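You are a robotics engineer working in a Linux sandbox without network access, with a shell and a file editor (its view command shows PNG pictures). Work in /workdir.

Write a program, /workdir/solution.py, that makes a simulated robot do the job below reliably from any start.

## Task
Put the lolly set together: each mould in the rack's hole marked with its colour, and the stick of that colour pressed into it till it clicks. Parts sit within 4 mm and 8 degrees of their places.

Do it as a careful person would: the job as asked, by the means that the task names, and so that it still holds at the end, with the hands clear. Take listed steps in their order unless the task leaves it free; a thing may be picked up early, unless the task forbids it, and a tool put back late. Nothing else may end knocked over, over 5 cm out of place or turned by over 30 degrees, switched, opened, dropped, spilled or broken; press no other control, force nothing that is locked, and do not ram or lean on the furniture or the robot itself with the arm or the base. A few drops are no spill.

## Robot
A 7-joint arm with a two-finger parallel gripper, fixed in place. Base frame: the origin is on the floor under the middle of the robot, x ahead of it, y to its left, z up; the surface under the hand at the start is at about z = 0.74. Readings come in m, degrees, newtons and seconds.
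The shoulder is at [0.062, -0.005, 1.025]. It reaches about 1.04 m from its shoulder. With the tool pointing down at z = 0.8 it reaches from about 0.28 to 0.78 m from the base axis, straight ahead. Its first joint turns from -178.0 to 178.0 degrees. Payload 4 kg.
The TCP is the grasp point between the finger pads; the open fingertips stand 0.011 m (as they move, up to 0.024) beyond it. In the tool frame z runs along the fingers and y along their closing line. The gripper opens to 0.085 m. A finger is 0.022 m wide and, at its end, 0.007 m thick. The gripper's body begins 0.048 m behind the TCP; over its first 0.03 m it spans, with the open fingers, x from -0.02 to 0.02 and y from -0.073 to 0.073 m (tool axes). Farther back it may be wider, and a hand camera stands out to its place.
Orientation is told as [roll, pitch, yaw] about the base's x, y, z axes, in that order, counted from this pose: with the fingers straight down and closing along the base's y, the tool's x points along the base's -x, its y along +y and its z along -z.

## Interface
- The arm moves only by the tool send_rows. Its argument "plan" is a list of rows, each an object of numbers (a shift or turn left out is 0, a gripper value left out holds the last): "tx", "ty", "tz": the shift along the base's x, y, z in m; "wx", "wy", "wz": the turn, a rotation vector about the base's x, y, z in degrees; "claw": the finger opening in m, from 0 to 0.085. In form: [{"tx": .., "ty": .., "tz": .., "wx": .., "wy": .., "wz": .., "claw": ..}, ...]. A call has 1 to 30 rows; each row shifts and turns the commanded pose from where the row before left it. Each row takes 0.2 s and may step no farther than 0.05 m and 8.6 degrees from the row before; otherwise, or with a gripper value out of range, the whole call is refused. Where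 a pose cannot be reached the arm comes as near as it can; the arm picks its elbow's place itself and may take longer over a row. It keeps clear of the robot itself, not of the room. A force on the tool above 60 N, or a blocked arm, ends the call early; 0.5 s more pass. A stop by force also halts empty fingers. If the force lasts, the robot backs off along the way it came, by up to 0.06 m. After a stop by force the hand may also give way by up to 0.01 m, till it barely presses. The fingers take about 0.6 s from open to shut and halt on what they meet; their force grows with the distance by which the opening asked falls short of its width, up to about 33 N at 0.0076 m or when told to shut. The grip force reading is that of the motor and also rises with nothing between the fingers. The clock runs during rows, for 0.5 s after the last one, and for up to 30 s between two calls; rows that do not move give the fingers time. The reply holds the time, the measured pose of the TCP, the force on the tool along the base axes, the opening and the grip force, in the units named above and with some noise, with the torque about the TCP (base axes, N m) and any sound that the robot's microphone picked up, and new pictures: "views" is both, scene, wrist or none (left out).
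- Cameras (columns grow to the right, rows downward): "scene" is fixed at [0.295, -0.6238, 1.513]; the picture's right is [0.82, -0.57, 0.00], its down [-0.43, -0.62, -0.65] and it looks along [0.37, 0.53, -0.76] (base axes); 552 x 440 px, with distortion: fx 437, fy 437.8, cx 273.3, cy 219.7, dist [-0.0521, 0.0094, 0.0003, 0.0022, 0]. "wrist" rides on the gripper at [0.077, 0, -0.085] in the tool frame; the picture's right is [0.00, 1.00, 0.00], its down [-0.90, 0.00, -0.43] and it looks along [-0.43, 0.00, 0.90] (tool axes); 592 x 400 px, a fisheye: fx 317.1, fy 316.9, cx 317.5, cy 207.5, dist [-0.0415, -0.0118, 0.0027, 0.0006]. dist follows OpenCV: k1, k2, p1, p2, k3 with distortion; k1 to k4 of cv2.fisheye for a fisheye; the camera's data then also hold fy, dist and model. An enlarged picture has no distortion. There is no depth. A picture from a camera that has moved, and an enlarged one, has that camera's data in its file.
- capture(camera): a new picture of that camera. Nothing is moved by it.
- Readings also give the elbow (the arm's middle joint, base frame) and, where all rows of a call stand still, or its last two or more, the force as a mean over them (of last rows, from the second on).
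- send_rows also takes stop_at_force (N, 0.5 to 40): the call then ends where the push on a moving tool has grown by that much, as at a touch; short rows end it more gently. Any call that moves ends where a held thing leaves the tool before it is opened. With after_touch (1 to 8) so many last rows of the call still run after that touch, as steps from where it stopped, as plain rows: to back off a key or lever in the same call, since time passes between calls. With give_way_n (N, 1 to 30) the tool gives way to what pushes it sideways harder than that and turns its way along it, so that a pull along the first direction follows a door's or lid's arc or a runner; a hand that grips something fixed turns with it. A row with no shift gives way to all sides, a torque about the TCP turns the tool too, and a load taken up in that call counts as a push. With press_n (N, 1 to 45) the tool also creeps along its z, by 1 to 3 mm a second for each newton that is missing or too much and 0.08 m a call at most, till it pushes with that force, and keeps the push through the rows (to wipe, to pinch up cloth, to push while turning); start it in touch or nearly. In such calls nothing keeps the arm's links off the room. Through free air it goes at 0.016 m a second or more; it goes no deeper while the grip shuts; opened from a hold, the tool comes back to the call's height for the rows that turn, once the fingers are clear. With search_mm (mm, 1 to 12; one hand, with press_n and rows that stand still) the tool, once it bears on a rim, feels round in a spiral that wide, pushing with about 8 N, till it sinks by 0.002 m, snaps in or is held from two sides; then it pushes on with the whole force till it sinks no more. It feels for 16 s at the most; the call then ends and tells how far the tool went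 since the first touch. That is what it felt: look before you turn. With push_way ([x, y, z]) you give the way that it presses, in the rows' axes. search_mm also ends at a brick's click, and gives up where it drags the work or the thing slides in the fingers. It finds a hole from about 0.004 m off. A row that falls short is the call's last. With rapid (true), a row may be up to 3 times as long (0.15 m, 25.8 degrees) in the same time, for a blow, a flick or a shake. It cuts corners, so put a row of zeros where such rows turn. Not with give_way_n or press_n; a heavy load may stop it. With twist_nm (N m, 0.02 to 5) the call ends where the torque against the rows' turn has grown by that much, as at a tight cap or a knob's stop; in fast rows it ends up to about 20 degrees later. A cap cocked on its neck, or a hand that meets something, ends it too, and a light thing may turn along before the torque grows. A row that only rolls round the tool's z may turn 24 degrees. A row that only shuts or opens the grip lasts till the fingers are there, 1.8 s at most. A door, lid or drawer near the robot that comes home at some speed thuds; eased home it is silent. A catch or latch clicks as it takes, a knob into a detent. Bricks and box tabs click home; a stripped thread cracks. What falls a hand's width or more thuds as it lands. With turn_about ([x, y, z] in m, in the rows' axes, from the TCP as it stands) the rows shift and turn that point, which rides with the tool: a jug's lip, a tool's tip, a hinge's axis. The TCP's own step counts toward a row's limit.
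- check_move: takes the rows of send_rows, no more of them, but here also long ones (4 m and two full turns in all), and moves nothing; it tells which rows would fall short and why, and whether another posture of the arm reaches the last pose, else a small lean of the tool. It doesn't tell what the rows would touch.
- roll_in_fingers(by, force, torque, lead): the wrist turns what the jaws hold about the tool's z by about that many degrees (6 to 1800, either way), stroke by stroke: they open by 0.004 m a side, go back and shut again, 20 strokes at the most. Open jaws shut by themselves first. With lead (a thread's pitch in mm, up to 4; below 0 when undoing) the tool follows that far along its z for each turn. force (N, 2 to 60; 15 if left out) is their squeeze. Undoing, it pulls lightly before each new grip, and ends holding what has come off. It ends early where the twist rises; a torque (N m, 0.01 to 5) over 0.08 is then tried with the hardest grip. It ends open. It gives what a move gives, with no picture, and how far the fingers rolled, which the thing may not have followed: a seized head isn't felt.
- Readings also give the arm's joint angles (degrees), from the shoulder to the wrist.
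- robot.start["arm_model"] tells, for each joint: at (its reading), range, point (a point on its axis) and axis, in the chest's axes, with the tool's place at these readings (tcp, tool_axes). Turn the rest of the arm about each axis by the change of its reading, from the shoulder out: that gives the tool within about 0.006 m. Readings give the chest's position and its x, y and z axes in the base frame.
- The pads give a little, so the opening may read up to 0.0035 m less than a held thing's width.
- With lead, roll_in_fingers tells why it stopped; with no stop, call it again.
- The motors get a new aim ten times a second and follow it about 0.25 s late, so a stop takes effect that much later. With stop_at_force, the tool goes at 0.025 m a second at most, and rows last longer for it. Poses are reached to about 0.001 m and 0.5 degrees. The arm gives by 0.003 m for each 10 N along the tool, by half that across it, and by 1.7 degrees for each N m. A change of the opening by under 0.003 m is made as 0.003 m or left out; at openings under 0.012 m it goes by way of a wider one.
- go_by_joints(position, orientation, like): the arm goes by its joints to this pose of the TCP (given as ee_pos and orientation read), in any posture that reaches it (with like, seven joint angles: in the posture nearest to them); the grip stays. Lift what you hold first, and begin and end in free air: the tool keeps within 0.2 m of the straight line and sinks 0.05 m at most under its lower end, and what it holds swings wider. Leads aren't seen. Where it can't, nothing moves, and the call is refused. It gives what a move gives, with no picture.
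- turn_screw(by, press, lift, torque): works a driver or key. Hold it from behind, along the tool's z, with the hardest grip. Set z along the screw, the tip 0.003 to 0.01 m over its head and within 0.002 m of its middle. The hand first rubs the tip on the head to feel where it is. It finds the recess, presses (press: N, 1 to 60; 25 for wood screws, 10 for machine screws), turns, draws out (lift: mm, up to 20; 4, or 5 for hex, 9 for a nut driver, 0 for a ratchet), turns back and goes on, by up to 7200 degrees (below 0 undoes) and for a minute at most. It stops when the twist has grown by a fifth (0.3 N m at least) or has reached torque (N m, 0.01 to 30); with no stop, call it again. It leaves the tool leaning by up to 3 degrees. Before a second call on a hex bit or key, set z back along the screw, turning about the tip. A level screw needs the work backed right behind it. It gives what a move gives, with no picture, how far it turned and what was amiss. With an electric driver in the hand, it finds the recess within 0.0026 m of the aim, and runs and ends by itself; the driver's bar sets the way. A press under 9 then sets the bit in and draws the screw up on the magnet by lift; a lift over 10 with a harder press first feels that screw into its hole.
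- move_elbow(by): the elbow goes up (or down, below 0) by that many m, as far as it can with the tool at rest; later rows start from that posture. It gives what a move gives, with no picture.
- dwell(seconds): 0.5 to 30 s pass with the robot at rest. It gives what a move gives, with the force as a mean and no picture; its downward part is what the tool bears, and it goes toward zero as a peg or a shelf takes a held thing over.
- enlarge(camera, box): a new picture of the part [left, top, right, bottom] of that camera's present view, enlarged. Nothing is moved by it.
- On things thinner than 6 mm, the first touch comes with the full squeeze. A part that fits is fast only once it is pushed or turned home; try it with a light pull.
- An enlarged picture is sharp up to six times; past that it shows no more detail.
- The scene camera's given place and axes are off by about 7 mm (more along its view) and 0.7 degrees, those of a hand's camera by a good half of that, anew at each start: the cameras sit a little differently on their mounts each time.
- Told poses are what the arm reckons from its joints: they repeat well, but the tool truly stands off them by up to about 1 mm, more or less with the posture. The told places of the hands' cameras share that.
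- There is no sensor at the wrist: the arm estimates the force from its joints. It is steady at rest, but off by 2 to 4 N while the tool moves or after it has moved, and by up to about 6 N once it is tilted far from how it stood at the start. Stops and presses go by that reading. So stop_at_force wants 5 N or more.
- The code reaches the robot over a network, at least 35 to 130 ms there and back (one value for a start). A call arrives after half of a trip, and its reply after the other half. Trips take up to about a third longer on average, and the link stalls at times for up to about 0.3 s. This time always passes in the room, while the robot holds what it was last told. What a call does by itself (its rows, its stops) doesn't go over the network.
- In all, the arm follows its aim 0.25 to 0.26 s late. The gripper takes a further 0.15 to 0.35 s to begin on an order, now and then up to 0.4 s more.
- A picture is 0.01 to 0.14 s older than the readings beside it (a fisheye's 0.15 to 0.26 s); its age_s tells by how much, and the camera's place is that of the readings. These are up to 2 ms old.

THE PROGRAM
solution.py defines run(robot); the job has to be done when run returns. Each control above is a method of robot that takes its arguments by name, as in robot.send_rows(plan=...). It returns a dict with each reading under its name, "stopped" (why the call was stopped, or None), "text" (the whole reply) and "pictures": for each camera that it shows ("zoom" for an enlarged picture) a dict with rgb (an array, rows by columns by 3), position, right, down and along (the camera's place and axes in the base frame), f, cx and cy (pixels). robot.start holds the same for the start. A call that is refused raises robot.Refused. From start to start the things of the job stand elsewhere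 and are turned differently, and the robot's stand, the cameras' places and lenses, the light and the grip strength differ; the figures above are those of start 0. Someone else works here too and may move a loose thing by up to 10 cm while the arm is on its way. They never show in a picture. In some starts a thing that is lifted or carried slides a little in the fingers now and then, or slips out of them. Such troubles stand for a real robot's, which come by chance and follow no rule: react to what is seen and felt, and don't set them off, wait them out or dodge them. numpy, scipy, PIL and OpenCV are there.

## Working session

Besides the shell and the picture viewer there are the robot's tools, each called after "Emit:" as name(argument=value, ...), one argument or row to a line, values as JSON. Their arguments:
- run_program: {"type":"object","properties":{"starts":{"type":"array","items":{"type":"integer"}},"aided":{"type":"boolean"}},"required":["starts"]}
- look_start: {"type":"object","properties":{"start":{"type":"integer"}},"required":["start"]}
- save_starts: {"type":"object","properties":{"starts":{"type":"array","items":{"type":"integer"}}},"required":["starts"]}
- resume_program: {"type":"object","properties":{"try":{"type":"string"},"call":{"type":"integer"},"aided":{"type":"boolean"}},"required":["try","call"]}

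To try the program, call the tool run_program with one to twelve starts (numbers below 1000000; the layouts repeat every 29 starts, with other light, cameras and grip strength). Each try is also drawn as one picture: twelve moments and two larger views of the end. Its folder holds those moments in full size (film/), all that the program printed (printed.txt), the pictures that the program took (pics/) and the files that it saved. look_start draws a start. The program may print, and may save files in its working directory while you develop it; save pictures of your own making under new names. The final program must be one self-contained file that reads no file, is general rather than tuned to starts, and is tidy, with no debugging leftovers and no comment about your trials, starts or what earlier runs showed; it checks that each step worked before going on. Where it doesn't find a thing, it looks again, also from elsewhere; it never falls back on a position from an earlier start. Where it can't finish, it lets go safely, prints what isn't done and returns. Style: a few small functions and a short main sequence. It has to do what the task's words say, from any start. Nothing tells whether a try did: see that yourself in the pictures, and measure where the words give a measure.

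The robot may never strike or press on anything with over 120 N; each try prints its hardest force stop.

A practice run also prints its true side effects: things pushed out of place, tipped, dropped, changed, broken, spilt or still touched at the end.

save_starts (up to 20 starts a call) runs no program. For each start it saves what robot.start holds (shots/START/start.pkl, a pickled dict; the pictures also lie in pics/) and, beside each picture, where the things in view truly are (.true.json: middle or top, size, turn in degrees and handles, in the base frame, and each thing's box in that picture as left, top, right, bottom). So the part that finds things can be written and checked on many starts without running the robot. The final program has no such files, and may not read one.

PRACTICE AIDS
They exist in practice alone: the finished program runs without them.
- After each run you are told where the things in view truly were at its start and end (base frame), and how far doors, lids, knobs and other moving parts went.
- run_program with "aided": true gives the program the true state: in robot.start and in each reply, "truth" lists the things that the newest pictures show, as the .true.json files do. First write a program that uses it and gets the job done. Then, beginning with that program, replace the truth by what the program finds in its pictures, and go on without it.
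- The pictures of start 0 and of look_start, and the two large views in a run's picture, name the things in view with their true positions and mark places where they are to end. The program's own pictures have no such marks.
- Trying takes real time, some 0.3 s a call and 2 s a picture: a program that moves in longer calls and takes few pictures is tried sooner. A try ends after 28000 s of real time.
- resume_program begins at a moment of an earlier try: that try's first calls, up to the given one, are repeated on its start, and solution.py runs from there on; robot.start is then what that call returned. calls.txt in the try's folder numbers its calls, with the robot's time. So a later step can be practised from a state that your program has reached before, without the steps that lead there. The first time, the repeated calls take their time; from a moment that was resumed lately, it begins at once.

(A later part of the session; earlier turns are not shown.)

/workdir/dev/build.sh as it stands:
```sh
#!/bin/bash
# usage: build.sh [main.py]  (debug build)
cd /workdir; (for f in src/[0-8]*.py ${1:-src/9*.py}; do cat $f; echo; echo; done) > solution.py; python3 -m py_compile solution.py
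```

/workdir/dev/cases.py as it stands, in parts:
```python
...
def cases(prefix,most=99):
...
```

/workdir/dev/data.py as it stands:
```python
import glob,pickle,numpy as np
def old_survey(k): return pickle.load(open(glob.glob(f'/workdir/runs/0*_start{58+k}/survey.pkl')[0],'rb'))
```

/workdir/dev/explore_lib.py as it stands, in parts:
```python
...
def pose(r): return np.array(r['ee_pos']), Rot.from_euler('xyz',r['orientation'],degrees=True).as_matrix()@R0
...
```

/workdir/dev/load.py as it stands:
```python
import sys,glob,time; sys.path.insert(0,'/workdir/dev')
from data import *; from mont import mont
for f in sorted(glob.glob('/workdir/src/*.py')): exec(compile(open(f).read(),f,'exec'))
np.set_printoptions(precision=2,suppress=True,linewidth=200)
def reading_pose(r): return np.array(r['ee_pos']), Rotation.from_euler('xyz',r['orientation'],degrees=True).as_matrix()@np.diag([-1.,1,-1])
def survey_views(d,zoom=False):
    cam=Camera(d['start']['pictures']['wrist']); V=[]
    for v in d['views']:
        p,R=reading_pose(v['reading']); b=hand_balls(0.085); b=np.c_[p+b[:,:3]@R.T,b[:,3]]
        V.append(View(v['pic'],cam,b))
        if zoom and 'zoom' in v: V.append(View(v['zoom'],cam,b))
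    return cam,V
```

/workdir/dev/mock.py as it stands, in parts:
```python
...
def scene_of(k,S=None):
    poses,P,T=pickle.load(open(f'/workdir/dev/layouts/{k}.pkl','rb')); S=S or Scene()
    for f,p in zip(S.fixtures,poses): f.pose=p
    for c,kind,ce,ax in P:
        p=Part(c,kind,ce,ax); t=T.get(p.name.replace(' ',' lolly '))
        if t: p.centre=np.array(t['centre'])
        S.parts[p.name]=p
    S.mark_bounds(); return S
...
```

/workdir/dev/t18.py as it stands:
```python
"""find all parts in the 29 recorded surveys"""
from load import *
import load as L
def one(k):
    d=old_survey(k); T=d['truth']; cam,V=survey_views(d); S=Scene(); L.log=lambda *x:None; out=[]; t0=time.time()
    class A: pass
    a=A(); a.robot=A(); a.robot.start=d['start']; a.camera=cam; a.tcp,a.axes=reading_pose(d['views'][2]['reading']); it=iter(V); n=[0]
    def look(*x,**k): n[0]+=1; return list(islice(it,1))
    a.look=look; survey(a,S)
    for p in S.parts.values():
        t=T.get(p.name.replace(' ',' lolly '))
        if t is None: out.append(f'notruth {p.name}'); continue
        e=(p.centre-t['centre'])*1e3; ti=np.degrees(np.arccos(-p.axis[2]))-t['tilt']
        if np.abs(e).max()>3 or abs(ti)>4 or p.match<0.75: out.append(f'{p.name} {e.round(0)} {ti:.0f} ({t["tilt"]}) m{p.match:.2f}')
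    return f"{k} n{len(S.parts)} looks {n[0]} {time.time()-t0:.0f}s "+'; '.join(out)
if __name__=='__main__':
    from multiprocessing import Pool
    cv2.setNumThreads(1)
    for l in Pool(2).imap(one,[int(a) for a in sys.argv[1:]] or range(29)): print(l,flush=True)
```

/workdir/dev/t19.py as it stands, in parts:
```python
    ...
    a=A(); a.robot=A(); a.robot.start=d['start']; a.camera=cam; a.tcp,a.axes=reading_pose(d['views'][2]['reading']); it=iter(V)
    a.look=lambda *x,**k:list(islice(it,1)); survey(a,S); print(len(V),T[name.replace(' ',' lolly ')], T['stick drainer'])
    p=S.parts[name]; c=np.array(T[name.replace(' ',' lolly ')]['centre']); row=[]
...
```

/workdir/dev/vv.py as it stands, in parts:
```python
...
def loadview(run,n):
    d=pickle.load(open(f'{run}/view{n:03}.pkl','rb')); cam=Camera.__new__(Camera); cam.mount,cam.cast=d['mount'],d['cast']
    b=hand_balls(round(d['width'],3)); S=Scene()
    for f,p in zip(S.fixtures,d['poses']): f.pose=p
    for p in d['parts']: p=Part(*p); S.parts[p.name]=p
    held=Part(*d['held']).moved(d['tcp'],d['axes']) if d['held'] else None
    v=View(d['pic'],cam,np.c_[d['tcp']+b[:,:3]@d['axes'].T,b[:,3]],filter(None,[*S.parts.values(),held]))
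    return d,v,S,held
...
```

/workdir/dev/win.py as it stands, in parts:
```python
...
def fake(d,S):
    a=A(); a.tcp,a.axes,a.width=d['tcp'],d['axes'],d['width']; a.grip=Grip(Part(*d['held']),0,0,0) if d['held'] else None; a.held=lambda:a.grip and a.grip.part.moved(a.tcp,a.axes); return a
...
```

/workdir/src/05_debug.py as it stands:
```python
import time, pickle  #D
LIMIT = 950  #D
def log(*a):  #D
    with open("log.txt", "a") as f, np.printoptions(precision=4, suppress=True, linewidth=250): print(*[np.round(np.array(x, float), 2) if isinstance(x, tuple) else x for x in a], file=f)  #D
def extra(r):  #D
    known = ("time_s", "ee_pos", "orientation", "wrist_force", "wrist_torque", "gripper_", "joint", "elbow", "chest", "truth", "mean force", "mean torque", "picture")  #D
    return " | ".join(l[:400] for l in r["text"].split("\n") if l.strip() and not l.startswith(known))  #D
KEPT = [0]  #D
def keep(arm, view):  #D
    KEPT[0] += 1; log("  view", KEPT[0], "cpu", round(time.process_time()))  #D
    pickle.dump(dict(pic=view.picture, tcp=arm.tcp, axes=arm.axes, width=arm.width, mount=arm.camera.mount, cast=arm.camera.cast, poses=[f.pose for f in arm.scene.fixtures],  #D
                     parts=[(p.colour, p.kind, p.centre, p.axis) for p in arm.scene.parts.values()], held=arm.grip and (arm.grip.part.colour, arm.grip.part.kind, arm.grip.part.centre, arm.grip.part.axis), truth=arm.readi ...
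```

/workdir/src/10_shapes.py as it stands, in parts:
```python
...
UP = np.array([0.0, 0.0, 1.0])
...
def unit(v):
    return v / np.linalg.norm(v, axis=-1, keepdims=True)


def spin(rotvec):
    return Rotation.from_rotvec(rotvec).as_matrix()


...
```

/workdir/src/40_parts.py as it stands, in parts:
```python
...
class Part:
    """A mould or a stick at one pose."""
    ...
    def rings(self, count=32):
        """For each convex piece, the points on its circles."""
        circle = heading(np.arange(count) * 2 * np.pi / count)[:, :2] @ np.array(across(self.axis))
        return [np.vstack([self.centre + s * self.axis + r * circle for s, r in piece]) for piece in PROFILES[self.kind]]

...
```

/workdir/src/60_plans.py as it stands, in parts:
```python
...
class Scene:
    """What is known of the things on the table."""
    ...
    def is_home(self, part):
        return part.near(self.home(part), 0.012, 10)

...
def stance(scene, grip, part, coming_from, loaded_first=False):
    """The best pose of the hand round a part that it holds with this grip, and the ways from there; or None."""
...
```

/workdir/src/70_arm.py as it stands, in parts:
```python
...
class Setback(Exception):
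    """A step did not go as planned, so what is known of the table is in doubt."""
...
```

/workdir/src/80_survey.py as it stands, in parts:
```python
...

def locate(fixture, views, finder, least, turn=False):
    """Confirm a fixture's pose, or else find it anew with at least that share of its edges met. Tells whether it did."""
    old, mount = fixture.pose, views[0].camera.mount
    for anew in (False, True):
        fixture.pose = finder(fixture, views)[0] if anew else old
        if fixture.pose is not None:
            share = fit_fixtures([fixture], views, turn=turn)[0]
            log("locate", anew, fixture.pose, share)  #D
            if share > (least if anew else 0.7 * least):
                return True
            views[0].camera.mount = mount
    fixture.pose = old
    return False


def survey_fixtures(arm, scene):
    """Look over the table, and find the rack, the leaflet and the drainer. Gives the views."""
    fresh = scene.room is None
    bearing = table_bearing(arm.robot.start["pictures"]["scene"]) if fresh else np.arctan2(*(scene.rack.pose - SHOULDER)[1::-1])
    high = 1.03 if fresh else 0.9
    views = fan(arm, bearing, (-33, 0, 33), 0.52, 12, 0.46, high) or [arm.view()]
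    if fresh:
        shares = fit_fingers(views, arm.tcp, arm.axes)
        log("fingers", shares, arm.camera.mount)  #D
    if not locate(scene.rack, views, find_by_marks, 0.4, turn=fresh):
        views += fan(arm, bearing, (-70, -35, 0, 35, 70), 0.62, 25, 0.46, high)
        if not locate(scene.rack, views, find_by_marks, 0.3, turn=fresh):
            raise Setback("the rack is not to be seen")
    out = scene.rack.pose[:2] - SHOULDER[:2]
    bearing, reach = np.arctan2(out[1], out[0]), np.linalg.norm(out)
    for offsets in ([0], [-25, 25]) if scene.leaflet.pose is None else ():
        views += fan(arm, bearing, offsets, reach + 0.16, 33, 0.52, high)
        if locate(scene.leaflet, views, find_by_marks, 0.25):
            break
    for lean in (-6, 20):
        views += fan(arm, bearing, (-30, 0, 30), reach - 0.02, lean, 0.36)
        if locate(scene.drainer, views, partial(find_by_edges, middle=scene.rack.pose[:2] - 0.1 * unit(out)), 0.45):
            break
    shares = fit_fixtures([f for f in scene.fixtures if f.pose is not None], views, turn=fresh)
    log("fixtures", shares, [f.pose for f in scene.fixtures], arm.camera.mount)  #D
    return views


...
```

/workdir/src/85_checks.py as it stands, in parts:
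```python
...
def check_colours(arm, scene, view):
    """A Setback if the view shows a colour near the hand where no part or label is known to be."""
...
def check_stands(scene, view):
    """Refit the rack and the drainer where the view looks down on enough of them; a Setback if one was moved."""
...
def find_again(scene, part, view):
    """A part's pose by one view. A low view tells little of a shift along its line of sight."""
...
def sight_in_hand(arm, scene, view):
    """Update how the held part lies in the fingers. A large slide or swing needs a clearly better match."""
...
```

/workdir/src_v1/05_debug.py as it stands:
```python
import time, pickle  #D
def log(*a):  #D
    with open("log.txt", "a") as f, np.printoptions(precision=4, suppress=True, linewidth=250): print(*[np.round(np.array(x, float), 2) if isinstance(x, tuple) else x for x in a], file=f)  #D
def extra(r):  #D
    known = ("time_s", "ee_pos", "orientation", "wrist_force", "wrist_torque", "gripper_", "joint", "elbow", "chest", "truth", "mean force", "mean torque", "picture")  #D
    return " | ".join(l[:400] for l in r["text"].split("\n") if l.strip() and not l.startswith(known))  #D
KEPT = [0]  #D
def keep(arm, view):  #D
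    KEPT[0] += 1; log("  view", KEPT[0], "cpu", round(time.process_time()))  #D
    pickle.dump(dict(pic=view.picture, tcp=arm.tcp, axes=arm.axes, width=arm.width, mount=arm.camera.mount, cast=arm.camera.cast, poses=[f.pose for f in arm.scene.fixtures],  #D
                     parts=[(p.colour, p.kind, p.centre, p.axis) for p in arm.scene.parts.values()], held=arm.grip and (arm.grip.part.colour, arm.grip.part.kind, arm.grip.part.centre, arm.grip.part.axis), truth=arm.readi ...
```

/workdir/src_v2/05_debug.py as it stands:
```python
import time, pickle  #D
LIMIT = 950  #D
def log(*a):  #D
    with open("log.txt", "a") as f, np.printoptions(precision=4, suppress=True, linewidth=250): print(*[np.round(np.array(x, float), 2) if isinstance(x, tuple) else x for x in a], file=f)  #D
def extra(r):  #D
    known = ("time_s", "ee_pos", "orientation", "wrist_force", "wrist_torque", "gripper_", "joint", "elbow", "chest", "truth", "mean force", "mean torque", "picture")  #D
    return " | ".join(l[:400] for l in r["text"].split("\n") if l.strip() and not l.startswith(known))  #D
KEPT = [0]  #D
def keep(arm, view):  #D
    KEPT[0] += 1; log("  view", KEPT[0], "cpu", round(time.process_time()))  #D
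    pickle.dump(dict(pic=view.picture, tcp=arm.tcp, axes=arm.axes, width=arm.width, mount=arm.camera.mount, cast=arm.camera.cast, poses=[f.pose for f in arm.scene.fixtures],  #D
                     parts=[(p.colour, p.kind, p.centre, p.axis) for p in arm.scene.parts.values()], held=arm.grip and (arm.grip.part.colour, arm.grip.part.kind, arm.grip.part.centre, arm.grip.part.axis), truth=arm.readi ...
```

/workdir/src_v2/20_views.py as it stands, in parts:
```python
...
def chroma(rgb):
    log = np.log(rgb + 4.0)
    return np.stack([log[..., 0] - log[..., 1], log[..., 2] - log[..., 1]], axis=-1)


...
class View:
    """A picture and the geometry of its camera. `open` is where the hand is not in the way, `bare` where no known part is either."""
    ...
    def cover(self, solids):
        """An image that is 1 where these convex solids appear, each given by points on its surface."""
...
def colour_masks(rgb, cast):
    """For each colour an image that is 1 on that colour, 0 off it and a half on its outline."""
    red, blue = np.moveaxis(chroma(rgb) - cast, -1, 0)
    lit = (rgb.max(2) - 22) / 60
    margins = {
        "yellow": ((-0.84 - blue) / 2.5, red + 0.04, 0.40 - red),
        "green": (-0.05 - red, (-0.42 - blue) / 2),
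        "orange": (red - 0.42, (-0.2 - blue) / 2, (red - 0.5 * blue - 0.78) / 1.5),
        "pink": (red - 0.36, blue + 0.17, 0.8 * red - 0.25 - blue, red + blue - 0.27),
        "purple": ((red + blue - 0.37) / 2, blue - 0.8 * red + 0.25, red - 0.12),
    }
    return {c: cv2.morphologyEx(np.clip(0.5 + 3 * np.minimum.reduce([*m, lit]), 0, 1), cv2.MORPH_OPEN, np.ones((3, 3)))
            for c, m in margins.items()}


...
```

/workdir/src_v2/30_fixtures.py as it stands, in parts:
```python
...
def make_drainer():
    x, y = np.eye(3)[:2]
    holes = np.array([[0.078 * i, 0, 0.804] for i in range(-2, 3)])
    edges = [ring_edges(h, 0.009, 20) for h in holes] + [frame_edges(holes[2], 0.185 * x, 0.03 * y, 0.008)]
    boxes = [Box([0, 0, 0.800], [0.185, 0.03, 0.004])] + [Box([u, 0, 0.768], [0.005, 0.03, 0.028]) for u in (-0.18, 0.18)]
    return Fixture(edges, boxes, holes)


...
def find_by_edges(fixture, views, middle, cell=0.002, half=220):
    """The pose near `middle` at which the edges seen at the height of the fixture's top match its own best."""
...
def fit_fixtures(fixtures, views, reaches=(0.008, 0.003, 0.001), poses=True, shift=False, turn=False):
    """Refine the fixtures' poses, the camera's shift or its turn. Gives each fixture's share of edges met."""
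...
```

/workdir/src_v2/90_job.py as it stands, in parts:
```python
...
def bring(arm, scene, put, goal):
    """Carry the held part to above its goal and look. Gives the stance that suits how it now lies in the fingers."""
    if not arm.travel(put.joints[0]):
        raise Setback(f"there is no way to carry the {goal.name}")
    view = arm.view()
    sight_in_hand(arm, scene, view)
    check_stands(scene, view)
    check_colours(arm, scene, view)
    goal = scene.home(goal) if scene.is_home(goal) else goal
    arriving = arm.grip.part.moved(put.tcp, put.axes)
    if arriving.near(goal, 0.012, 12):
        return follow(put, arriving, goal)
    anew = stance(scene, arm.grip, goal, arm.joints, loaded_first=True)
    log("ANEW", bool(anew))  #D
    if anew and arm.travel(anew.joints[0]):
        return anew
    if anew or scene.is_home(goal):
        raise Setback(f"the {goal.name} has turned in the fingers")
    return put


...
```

View /workdir/dev/a.png

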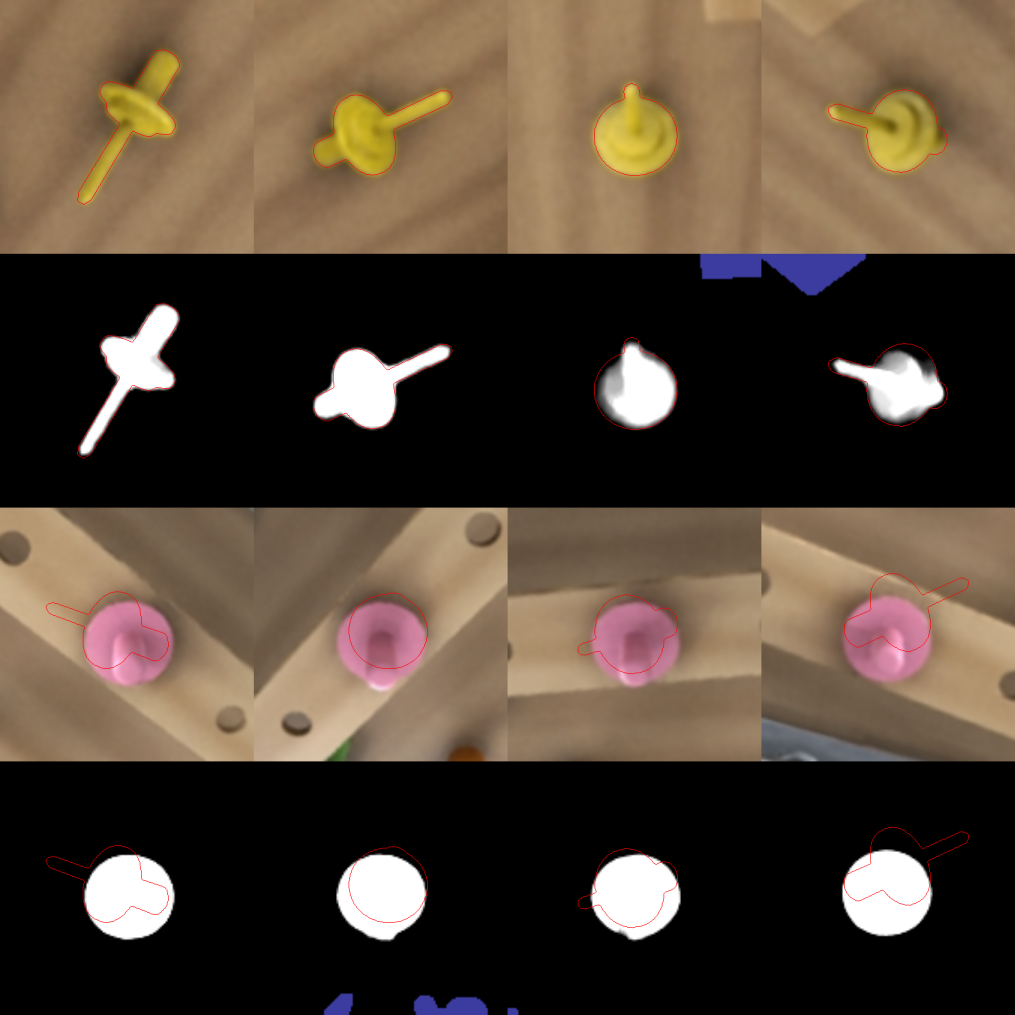

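```bash
cd /workdir && export OMP_NUM_THREADS=1; cat > dev/t20.py <<'E'
from load import *
import load as L
def one(k):
    d=old_survey(k); T=d['truth']; cam,V=survey_views(d); S=Scene(); sh=[]; L.log=lambda *x:sh.append(round(x[3],2)) if x[0]=='locate' else None
    class A: pass
    a=A(); a.robot=A(); a.robot.start=d['start']; a.camera=cam; a.tcp,a.axes=reading_pose(d['views'][2]['reading']); it=iter(V)
    a.look=lambda *x,**k:list(islice(it,1)); W=survey_fixtures(a,S)
    dr=make_drainer(); dr.pose,sc=find_by_edges(dr,W,S.rack.pose[:2]*.85); e=np.linalg.norm(dr.pose[:2]-T['stick drainer']['centre'][:2])*1e3
    wrong=[]
    for off in ([.03,0,0],[-.06,0,0],[0,.078,0]):
        w=make_drainer(); w.pose=dr.pose+np.r_[(spin((dr.pose[2]-np.pi/2)*UP)@off)[:2],0]; wrong.append(round(fit_fixtures([w],W)[0],2))
    P=[Part(*p) for p in pickle.load(open(f'/workdir/dev/layouts/{k}.pkl','rb'))[1] if p[0]=='yellow']; Y=[];O=[]
    for v in V:
        ch=chroma(v.rgb)-cam.cast; m=v.cover(r for p in P for r in p.rings()); ok=(v.open>0)&(v.rgb.max(2)>45)
        inner=(cv2.erode(m,np.ones((5,5)))>0)&ok; ring=(cv2.dilate(m,np.ones((61,61)))>cv2.dilate(m,np.ones((13,13))))&ok&(ch[...,0]>.1)&(ch[...,0]<.4)
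        Y.append(ch[inner]); O.append(ch[ring])
    Y=np.vstack(Y);O=np.vstack(O); Y=Y[Y[:,1]<-.5]
    return f"{k} {sh} e{e:.0f} s{sc:.2f} wrong {wrong} yellow b {np.percentile(Y[:,1],[50,75,95])} r {np.percentile(Y[:,0],[50,95])} wood b {np.percentile(O[:,1],[1,5,50])} r {np.percentile(O[:,0],[5,50])}".replace('np.float64','')
if __name__=='__main__':
    from multiprocessing import Pool
    cv2.setNumThreads(1)
    for l in Pool(2).imap(one,[int(a) for a in sys.argv[1:]] or range(29)): print(l.replace('(','').replace(')',''),flush=True)
E
timeout 575 python3 dev/t20.py 2>&1 | cut -c1-260
```

```text
0 [0.76, 0.5, 0.81] e1 s0.63 wrong [0.21, 0.21, 0.67] yellow b [-1.61 -1.3  -1.06] r [0.2  0.27] wood b [-0.44 -0.4  -0.35] r [0.21 0.26]
1 [0.68, 0.68, 0.64] e1 s0.62 wrong [0.17, 0.21, 0.59] yellow b [-1.57 -1.29 -1.07] r [0.2  0.28] wood b [-0.41 -0.39 -0.36] r [0.21 0.25]
2 [0.74, 0.56, 0.87] e1 s0.61 wrong [0.13, 0.21, 0.68] yellow b [-1.56 -1.2  -0.68] r [0.18 0.24] wood b [-0.42 -0.4  -0.35] r [0.22 0.26]
3 [0.7, 0.17, 0.43, 0.79] e2 s0.69 wrong [0.18, 0.21, 0.65] yellow b [-1.51 -1.27 -1.07] r [0.19 0.26] wood b [-0.43 -0.41 -0.35] r [0.2  0.25]
4 [0.73, 0.58, 0.83] e1 s0.69 wrong [0.18, 0.21, 0.67] yellow b [-1.53 -1.27 -0.97] r [0.18 0.23] wood b [-0.41 -0.39 -0.35] r [0.21 0.26]
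5 [0.64, 0.47, 0.58] e3 s0.67 wrong [0.15, 0.16, 0.52] yellow b [-1.55 -1.25 -1.  ] r [0.22 0.28] wood b [-0.42 -0.38 -0.34] r [0.2  0.24]
6 [0.66, 0.18, 0.14, 0.82] e1 s0.71 wrong [0.17, 0.16, 0.67] yellow b [-1.63 -1.39 -1.04] r [0.18 0.25] wood b [-0.44 -0.41 -0.36] r [0.21 0.26]
7 [0.67, 0.14, 0.39, 0.69] e1 s0.65 wrong [0.14, 0.25, 0.55] yellow b [-1.62 -1.31 -1.04] r [0.2  0.29] wood b [-0.42 -0.4  -0.35] r [0.22 0.25]
8 [0.59, 0.53, 0.37, 0.34] e2 s0.57 wrong [0.13, 0.17, 0.47] yellow b [-1.54 -1.24 -1.02] r [0.21 0.27] wood b [-0.48 -0.4  -0.35] r [0.22 0.26]
9 [0.66, 0.58, 0.6] e1 s0.64 wrong [0.12, 0.18, 0.56] yellow b [-1.6  -1.41 -1.19] r [0.19 0.28] wood b [-0.42 -0.4  -0.36] r [0.23 0.27]
10 [0.67, 0.13, 0.44, 0.81] e1 s0.66 wrong [0.15, 0.23, 0.68] yellow b [-1.63 -1.33 -1.02] r [0.2  0.27] wood b [-0.5  -0.4  -0.37] r [0.25 0.28]
11 [0.7, 0.49, 0.78] e1 s0.68 wrong [0.14, 0.19, 0.58] yellow b [-1.61 -1.32 -0.87] r [0.21 0.28] wood b [-0.47 -0.41 -0.36] r [0.22 0.26]
12 [0.7, 0.13, 0.46, 0.64] e1 s0.69 wrong [0.16, 0.22, 0.61] yellow b [-1.54 -1.36 -1.09] r [0.2  0.32] wood b [-0.42 -0.39 -0.35] r [0.2  0.27]
13 [0.71, 0.25, 0.83] e2 s0.69 wrong [0.17, 0.18, 0.62] yellow b [-1.6  -1.2  -0.82] r [0.18 0.27] wood b [-0.44 -0.41 -0.36] r [0.21 0.25]
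14 [0.54, 0.66, 0.68] e2 s0.62 wrong [0.16, 0.19, 0.66] yellow b [-1.64 -1.34 -0.94] r [0.2  0.26] wood b [-0.44 -0.41 -0.35] r [0.22 0.25]
15 [0.71, 0.67, 0.85] e0 s0.65 wrong [0.13, 0.23, 0.62] yellow b [-1.62 -1.29 -1.  ] r [0.23 0.28] wood b [-0.42 -0.4  -0.35] r [0.21 0.25]
16 [0.64, 0.14, 0.74, 0.86] e1 s0.70 wrong [0.16, 0.19, 0.69] yellow b [-1.66 -1.46 -1.18] r [0.19 0.26] wood b [-0.42 -0.4  -0.36] r [0.22 0.27]
17 [0.1, 0.7, 0.6, 0.81] e1 s0.71 wrong [0.14, 0.22, 0.64] yellow b [-1.53 -1.19 -0.83] r [0.19 0.28] wood b [-0.43 -0.4  -0.35] r [0.21 0.25]
18 [0.1, 0.69, 0.51, 0.87] e2 s0.71 wrong [0.12, 0.18, 0.69] yellow b [-1.52 -1.28 -1.05] r [0.2  0.27] wood b [-0.42 -0.4  -0.35] r [0.22 0.26]
19 [0.74, 0.74, 0.77] e1 s0.68 wrong [0.17, 0.19, 0.61] yellow b [-1.6  -1.34 -0.97] r [0.21 0.28] wood b [-0.43 -0.4  -0.34] r [0.18 0.24]
20 [0.65, 0.55, 0.7] e2 s0.58 wrong [0.15, 0.19, 0.55] yellow b [-1.6  -1.27 -0.81] r [0.23 0.29] wood b [-0.43 -0.41 -0.35] r [0.2  0.24]
21 [0.7, 0.68, 0.84] e2 s0.62 wrong [0.16, 0.2, 0.66] yellow b [-1.55 -1.32 -1.04] r [0.2  0.27] wood b [-0.41 -0.38 -0.34] r [0.21 0.25]
22 [0.68, 0.16, 0.5, 0.89] e1 s0.70 wrong [0.16, 0.24, 0.68] yellow b [-1.57 -1.36 -1.05] r [0.19 0.26] wood b [-0.49 -0.41 -0.36] r [0.21 0.25]
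23 [0.67, 0.55, 0.75] e0 s0.66 wrong [0.18, 0.2, 0.63] yellow b [-1.5  -1.2  -0.99] r [0.18 0.24] wood b [-0.43 -0.41 -0.37] r [0.16 0.27]
24 [0.68, 0.15, 0.53, 0.86] e0 s0.69 wrong [0.15, 0.17, 0.67] yellow b [-1.46 -1.24 -0.92] r [0.19 0.23] wood b [-0.43 -0.41 -0.36] r [0.24 0.27]
25 [0.69, 0.49, 0.73] e0 s0.67 wrong [0.15, 0.2, 0.58] yellow b [-1.57 -1.26 -0.96] r [0.19 0.28] wood b [-0.42 -0.39 -0.36] r [0.22 0.26]
26 [0.66, 0.16, 0.59, 0.72] e2 s0.70 wrong [0.17, 0.26, 0.68] yellow b [-1.6  -1.29 -1.11] r [0.19 0.25] wood b [-0.45 -0.4  -0.35] r [0.23 0.26]
27 [0.74, 0.5, 0.88] e2 s0.66 wrong [0.15, 0.25, 0.62] yellow b [-1.66 -1.5  -0.98] r [0.19 0.25] wood b [-0.48 -0.42 -0.36] r [0.2  0.25]
28 [0.71, 0.42, 0.76] e1 s0.61 wrong [0.13, 0.24, 0.64] yellow b [-1.45 -1.2  -0.86] r [0.18 0.24] wood b [-0.42 -0.4  -0.36] r [0.24 0.27]
```

```bash
cd /workdir && export OMP_NUM_THREADS=1; python3 - <<'E'
p='src/20_views.py'; s=open(p).read()
s=s.replace('''    margins = {
        "yellow": ((-0.84 - blue) / 2.5,''','''    pale = np.clip(0.55 * cv2.erode(blue, np.ones((7, 7))) - 0.1, -0.84, -0.6)
    margins = {
        "yellow": ((pale - blue) / 2.5,''')
open(p,'w').write(s)
p='src/80_survey.py'; s=open(p).read()
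s=s.replace('''def locate(fixture, views, finder, least, turn=False):
    """Confirm a fixture's pose, or else find it anew with at least that share of its edges met. Tells whether it did."""''','''def locate(fixture, views, finder=find_by_marks, turn=False):
    """Confirm a fixture's pose, or else find it anew. Tells whether enough of its edges were met."""''')
s=s.replace("if share > (least if anew else 0.7 * least):","if share > 0.27:")
s=s.replace("views, find_by_marks, 0.4, turn","views, turn").replace("views, find_by_marks, 0.3, turn","views, turn").replace("views, find_by_marks, 0.25)","views)").replace("unit(out)), 0.45)","unit(out)))")
open(p,'w').write(s)
E
cat > dev/t21.py <<'E'
"""replay stray-colour and stand checks"""
from cases import *
from win import fake
import load as L
def one(c):
    k,run,n,name,t,T=c; d,v,S,held=loadview(run,n); a=fake(d,S); out=[]; L.log=lambda *x:out.append(x) if x[0] in('stray','fixture') else None; tc=np.array(t['centre']); msg=''
    try:
        if k=='s':
            if name not in S.parts or held: return
            S.parts[name]=find_again(S,S.parts[name],v)
        else: sight_in_hand(a,S,v)
        check_stands(S,v); check_colours(a,S,v)
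    except Setback as s: msg=str(s)
    odd=[x for x in out if (x[2]>100 if x[0]=='stray' else x[2][1]<.4 or x[2][2]>3)]
    if msg or odd: return f"{run[-3:]} {n} {k} {name} {msg} {[(x[1],np.round(x[2],2)) for x in odd]}"
if __name__=='__main__':
    from multiprocessing import Pool
    for l in Pool(2).imap(one,cases(sys.argv[1]),4):
        if l: print(l)
E
timeout 400 python3 dev/t21.py 016 | sed 's/np.int64//g;s/array//g'; python3 dev/t18.py 2 8 27 20
```

```text
155 20 i yellow mould something yellow is not where it was [('yellow', (350))]
2 n10 looks 7 31s 
8 n10 looks 7 65s 
27 n10 looks 7 32s 
20 n10 looks 7 60s 
```

```bash
cd /workdir && python3 dev/vv.py 016_start155 19 20; grep -A4 "  view 20 " runs/016_start155/log.txt | cut -c1-220;  python3 -c "
import pickle
d=pickle.load(open('runs/016_start155/view020.pkl','rb'))
print([t for t in d['truth'] if 'yellow' in t['name']],[p for p in d['parts'] if p[0]=='yellow'])"
```

```text
  view 20 cpu 56
inhand [ 0.      0.     37.7537] [ 0.9219  0.0276 38.5035] [0. 0. 1.] [-0.0459  0.0005  0.9989] [0.97 0.97] world [ 0.6287 -0.1044  0.8784] [-0.022   0.0403 -0.9989]
fixture rack [0.47 0.71 0.39] [ 0.4604 -0.1402 -0.0704]
stray yellow 309
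  go [-33.  43.  -0.  67.   0.  70. -27.]
[{'name': 'yellow lolly mould', 'centre': [0.628, -0.104, 0.879], 'size': [0.039, 0.039, 0.078], 'yaw': 118.0, 'tilt': 0, 'foot_top_z': [0.84, 0.918]}, {'name': 'yellow lolly stick', 'centre': [0.758, -0.121, 0.767], 'size': [0.047, 0.047, 0.098], 'yaw': 2.0, 'tilt': 115, 'foot_top_z': [0.716, 0.818]}] [('yellow', 'stick', array([ 0.74050755, -0.11086904,  0.76728489]), array([-0.58778191, -0.68999985,  0.42238919]))]
```

View /workdir/dev/a.png

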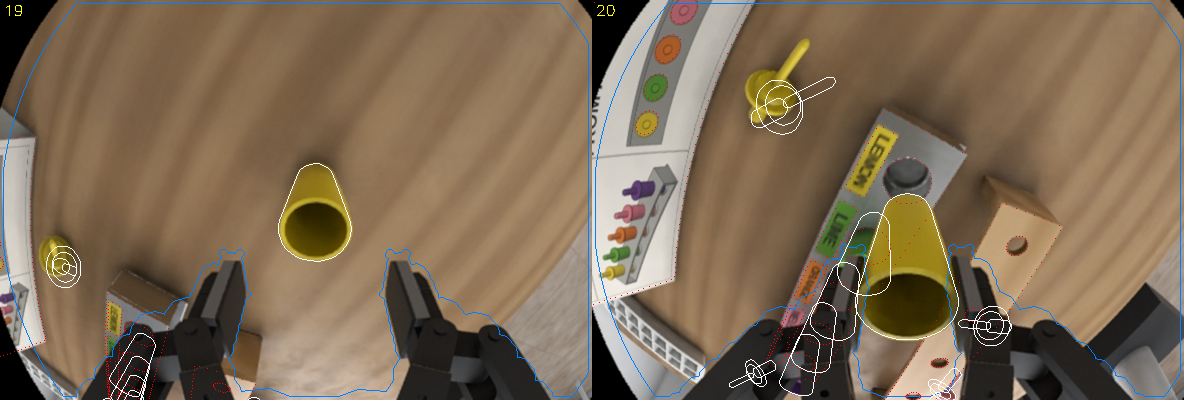

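```bash
cd /workdir && grep -h "^REFUSED 2" runs/016_*/log.txt | sed 's/  */ /g' ; python3 - <<'E'
p='src/90_job.py'; s=open(p).read()
a=s.index("    anew = stance("); b=s.index("        raise Setback(f\"the {goal.name} has turned")
s=s[:a]+"    if scene.is_home(goal):\n"+s[b:]
open(p,'w').write(s)
E
```

```text
REFUSED 2 [ -99. -19. -61. 104. 151. -64. -149.] [ -63. -20. -59. 106. 151. -64. -150.] False
REFUSED 2 [ -78. -19. -63. 103. 151. -65. -148.] [ -38. -16. -54. 112. 152. -49. -151.] False
REFUSED 2 [ -78. -19. -63. 103. 151. -65. -148.] [ -33. -13. -45. 121. 153. -34. -153.] False
REFUSED 2 [ 76. -8. -1. 121. -2. 30. 2.] [113. -8. -0. 121. -0. 30. 0.] False
REFUSED 2 [-27. -6. 1. 105. 0. 57. -0.] [-64. -8. -0. 121. 0. 30. -0.] False
REFUSED 2 [-35. -7. 2. 106. -0. 57. 0.] [-57. -12. -49. 122. -37. 25. 36.] False
REFUSED 2 [-28. -6. 2. 106. 0. 57. 0.] [-67. -8. 0. 121. 0. 30. 0.] False
REFUSED 2 [ 71. -6. -3. 105. -1. 57. 1.] [111. -8. -0. 121. 0. 30. -0.] False
REFUSED 2 [-44. 7. 2. 113. -13. 57. 14.] [-33. -26. -0. 134. 0. 45. -0.] False
REFUSED 2 [ -96. -19. -62. 104. 151. -65. -149.] [ -59. -20. -59. 106. 151. -64. -150.] False
```

```bash
cd /workdir && sed -i 's/LIMIT = 950/LIMIT = 1500/' src/05_debug.py && dev/build.sh && export OMP_NUM_THREADS=1 && timeout 550 python3 dev/mock.py 4 7 13 27 | cut -c1-400
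```

```text
4 42s sim521 pis b-70w16 4.2; RE-ors b-105w8 6.1; ors b-70w16 4.2; RE-yes b105w47 6.6; yes b78w16 3.7; RE-grs b-115w8 6.1; grs b-70w16 4.5; RE-pus b105w8 5.5; pus b55w16 3.5; The lolly set is put together.
7 70s sim521 pis b-78w16 4.1; RE-ors b-115w8 7.1; ors b-70w16 3.6; RE-grs b115w8 7.8; grs b-70w16 3.9; RE-pus b-105w8 6.2; pus b-70w16 3.6; RE-yes b-115w8 5.8; yes b-78w16 3.6; The lolly set is put together.
13 58s sim574 RE-yes b0w10 9.5; yes b-78w16 3.4; RE-pus b-130w8 5.2; pus b-78w16 3.7; RE-ors b-115w8 5.6; ors b-70w16 3.7; RE-grs b-145w8 6.2; grs b55w16 4.1; RE-pis b130w8 5.7; pis b-70w16 4.1; The lolly set is put together.
27 65s sim565 grs b-70w16 4.2; RE-pus b-145w8 6.2; pus b-70w16 4.0; RE-pis b-105w8 6.4; pis b-70w16 4.2; RE-ors b-145w8 7.3; ors b55w16 4.8; RE-yes b0w3 12.4; yes b78w16 4.1; The lolly set is put together.
```

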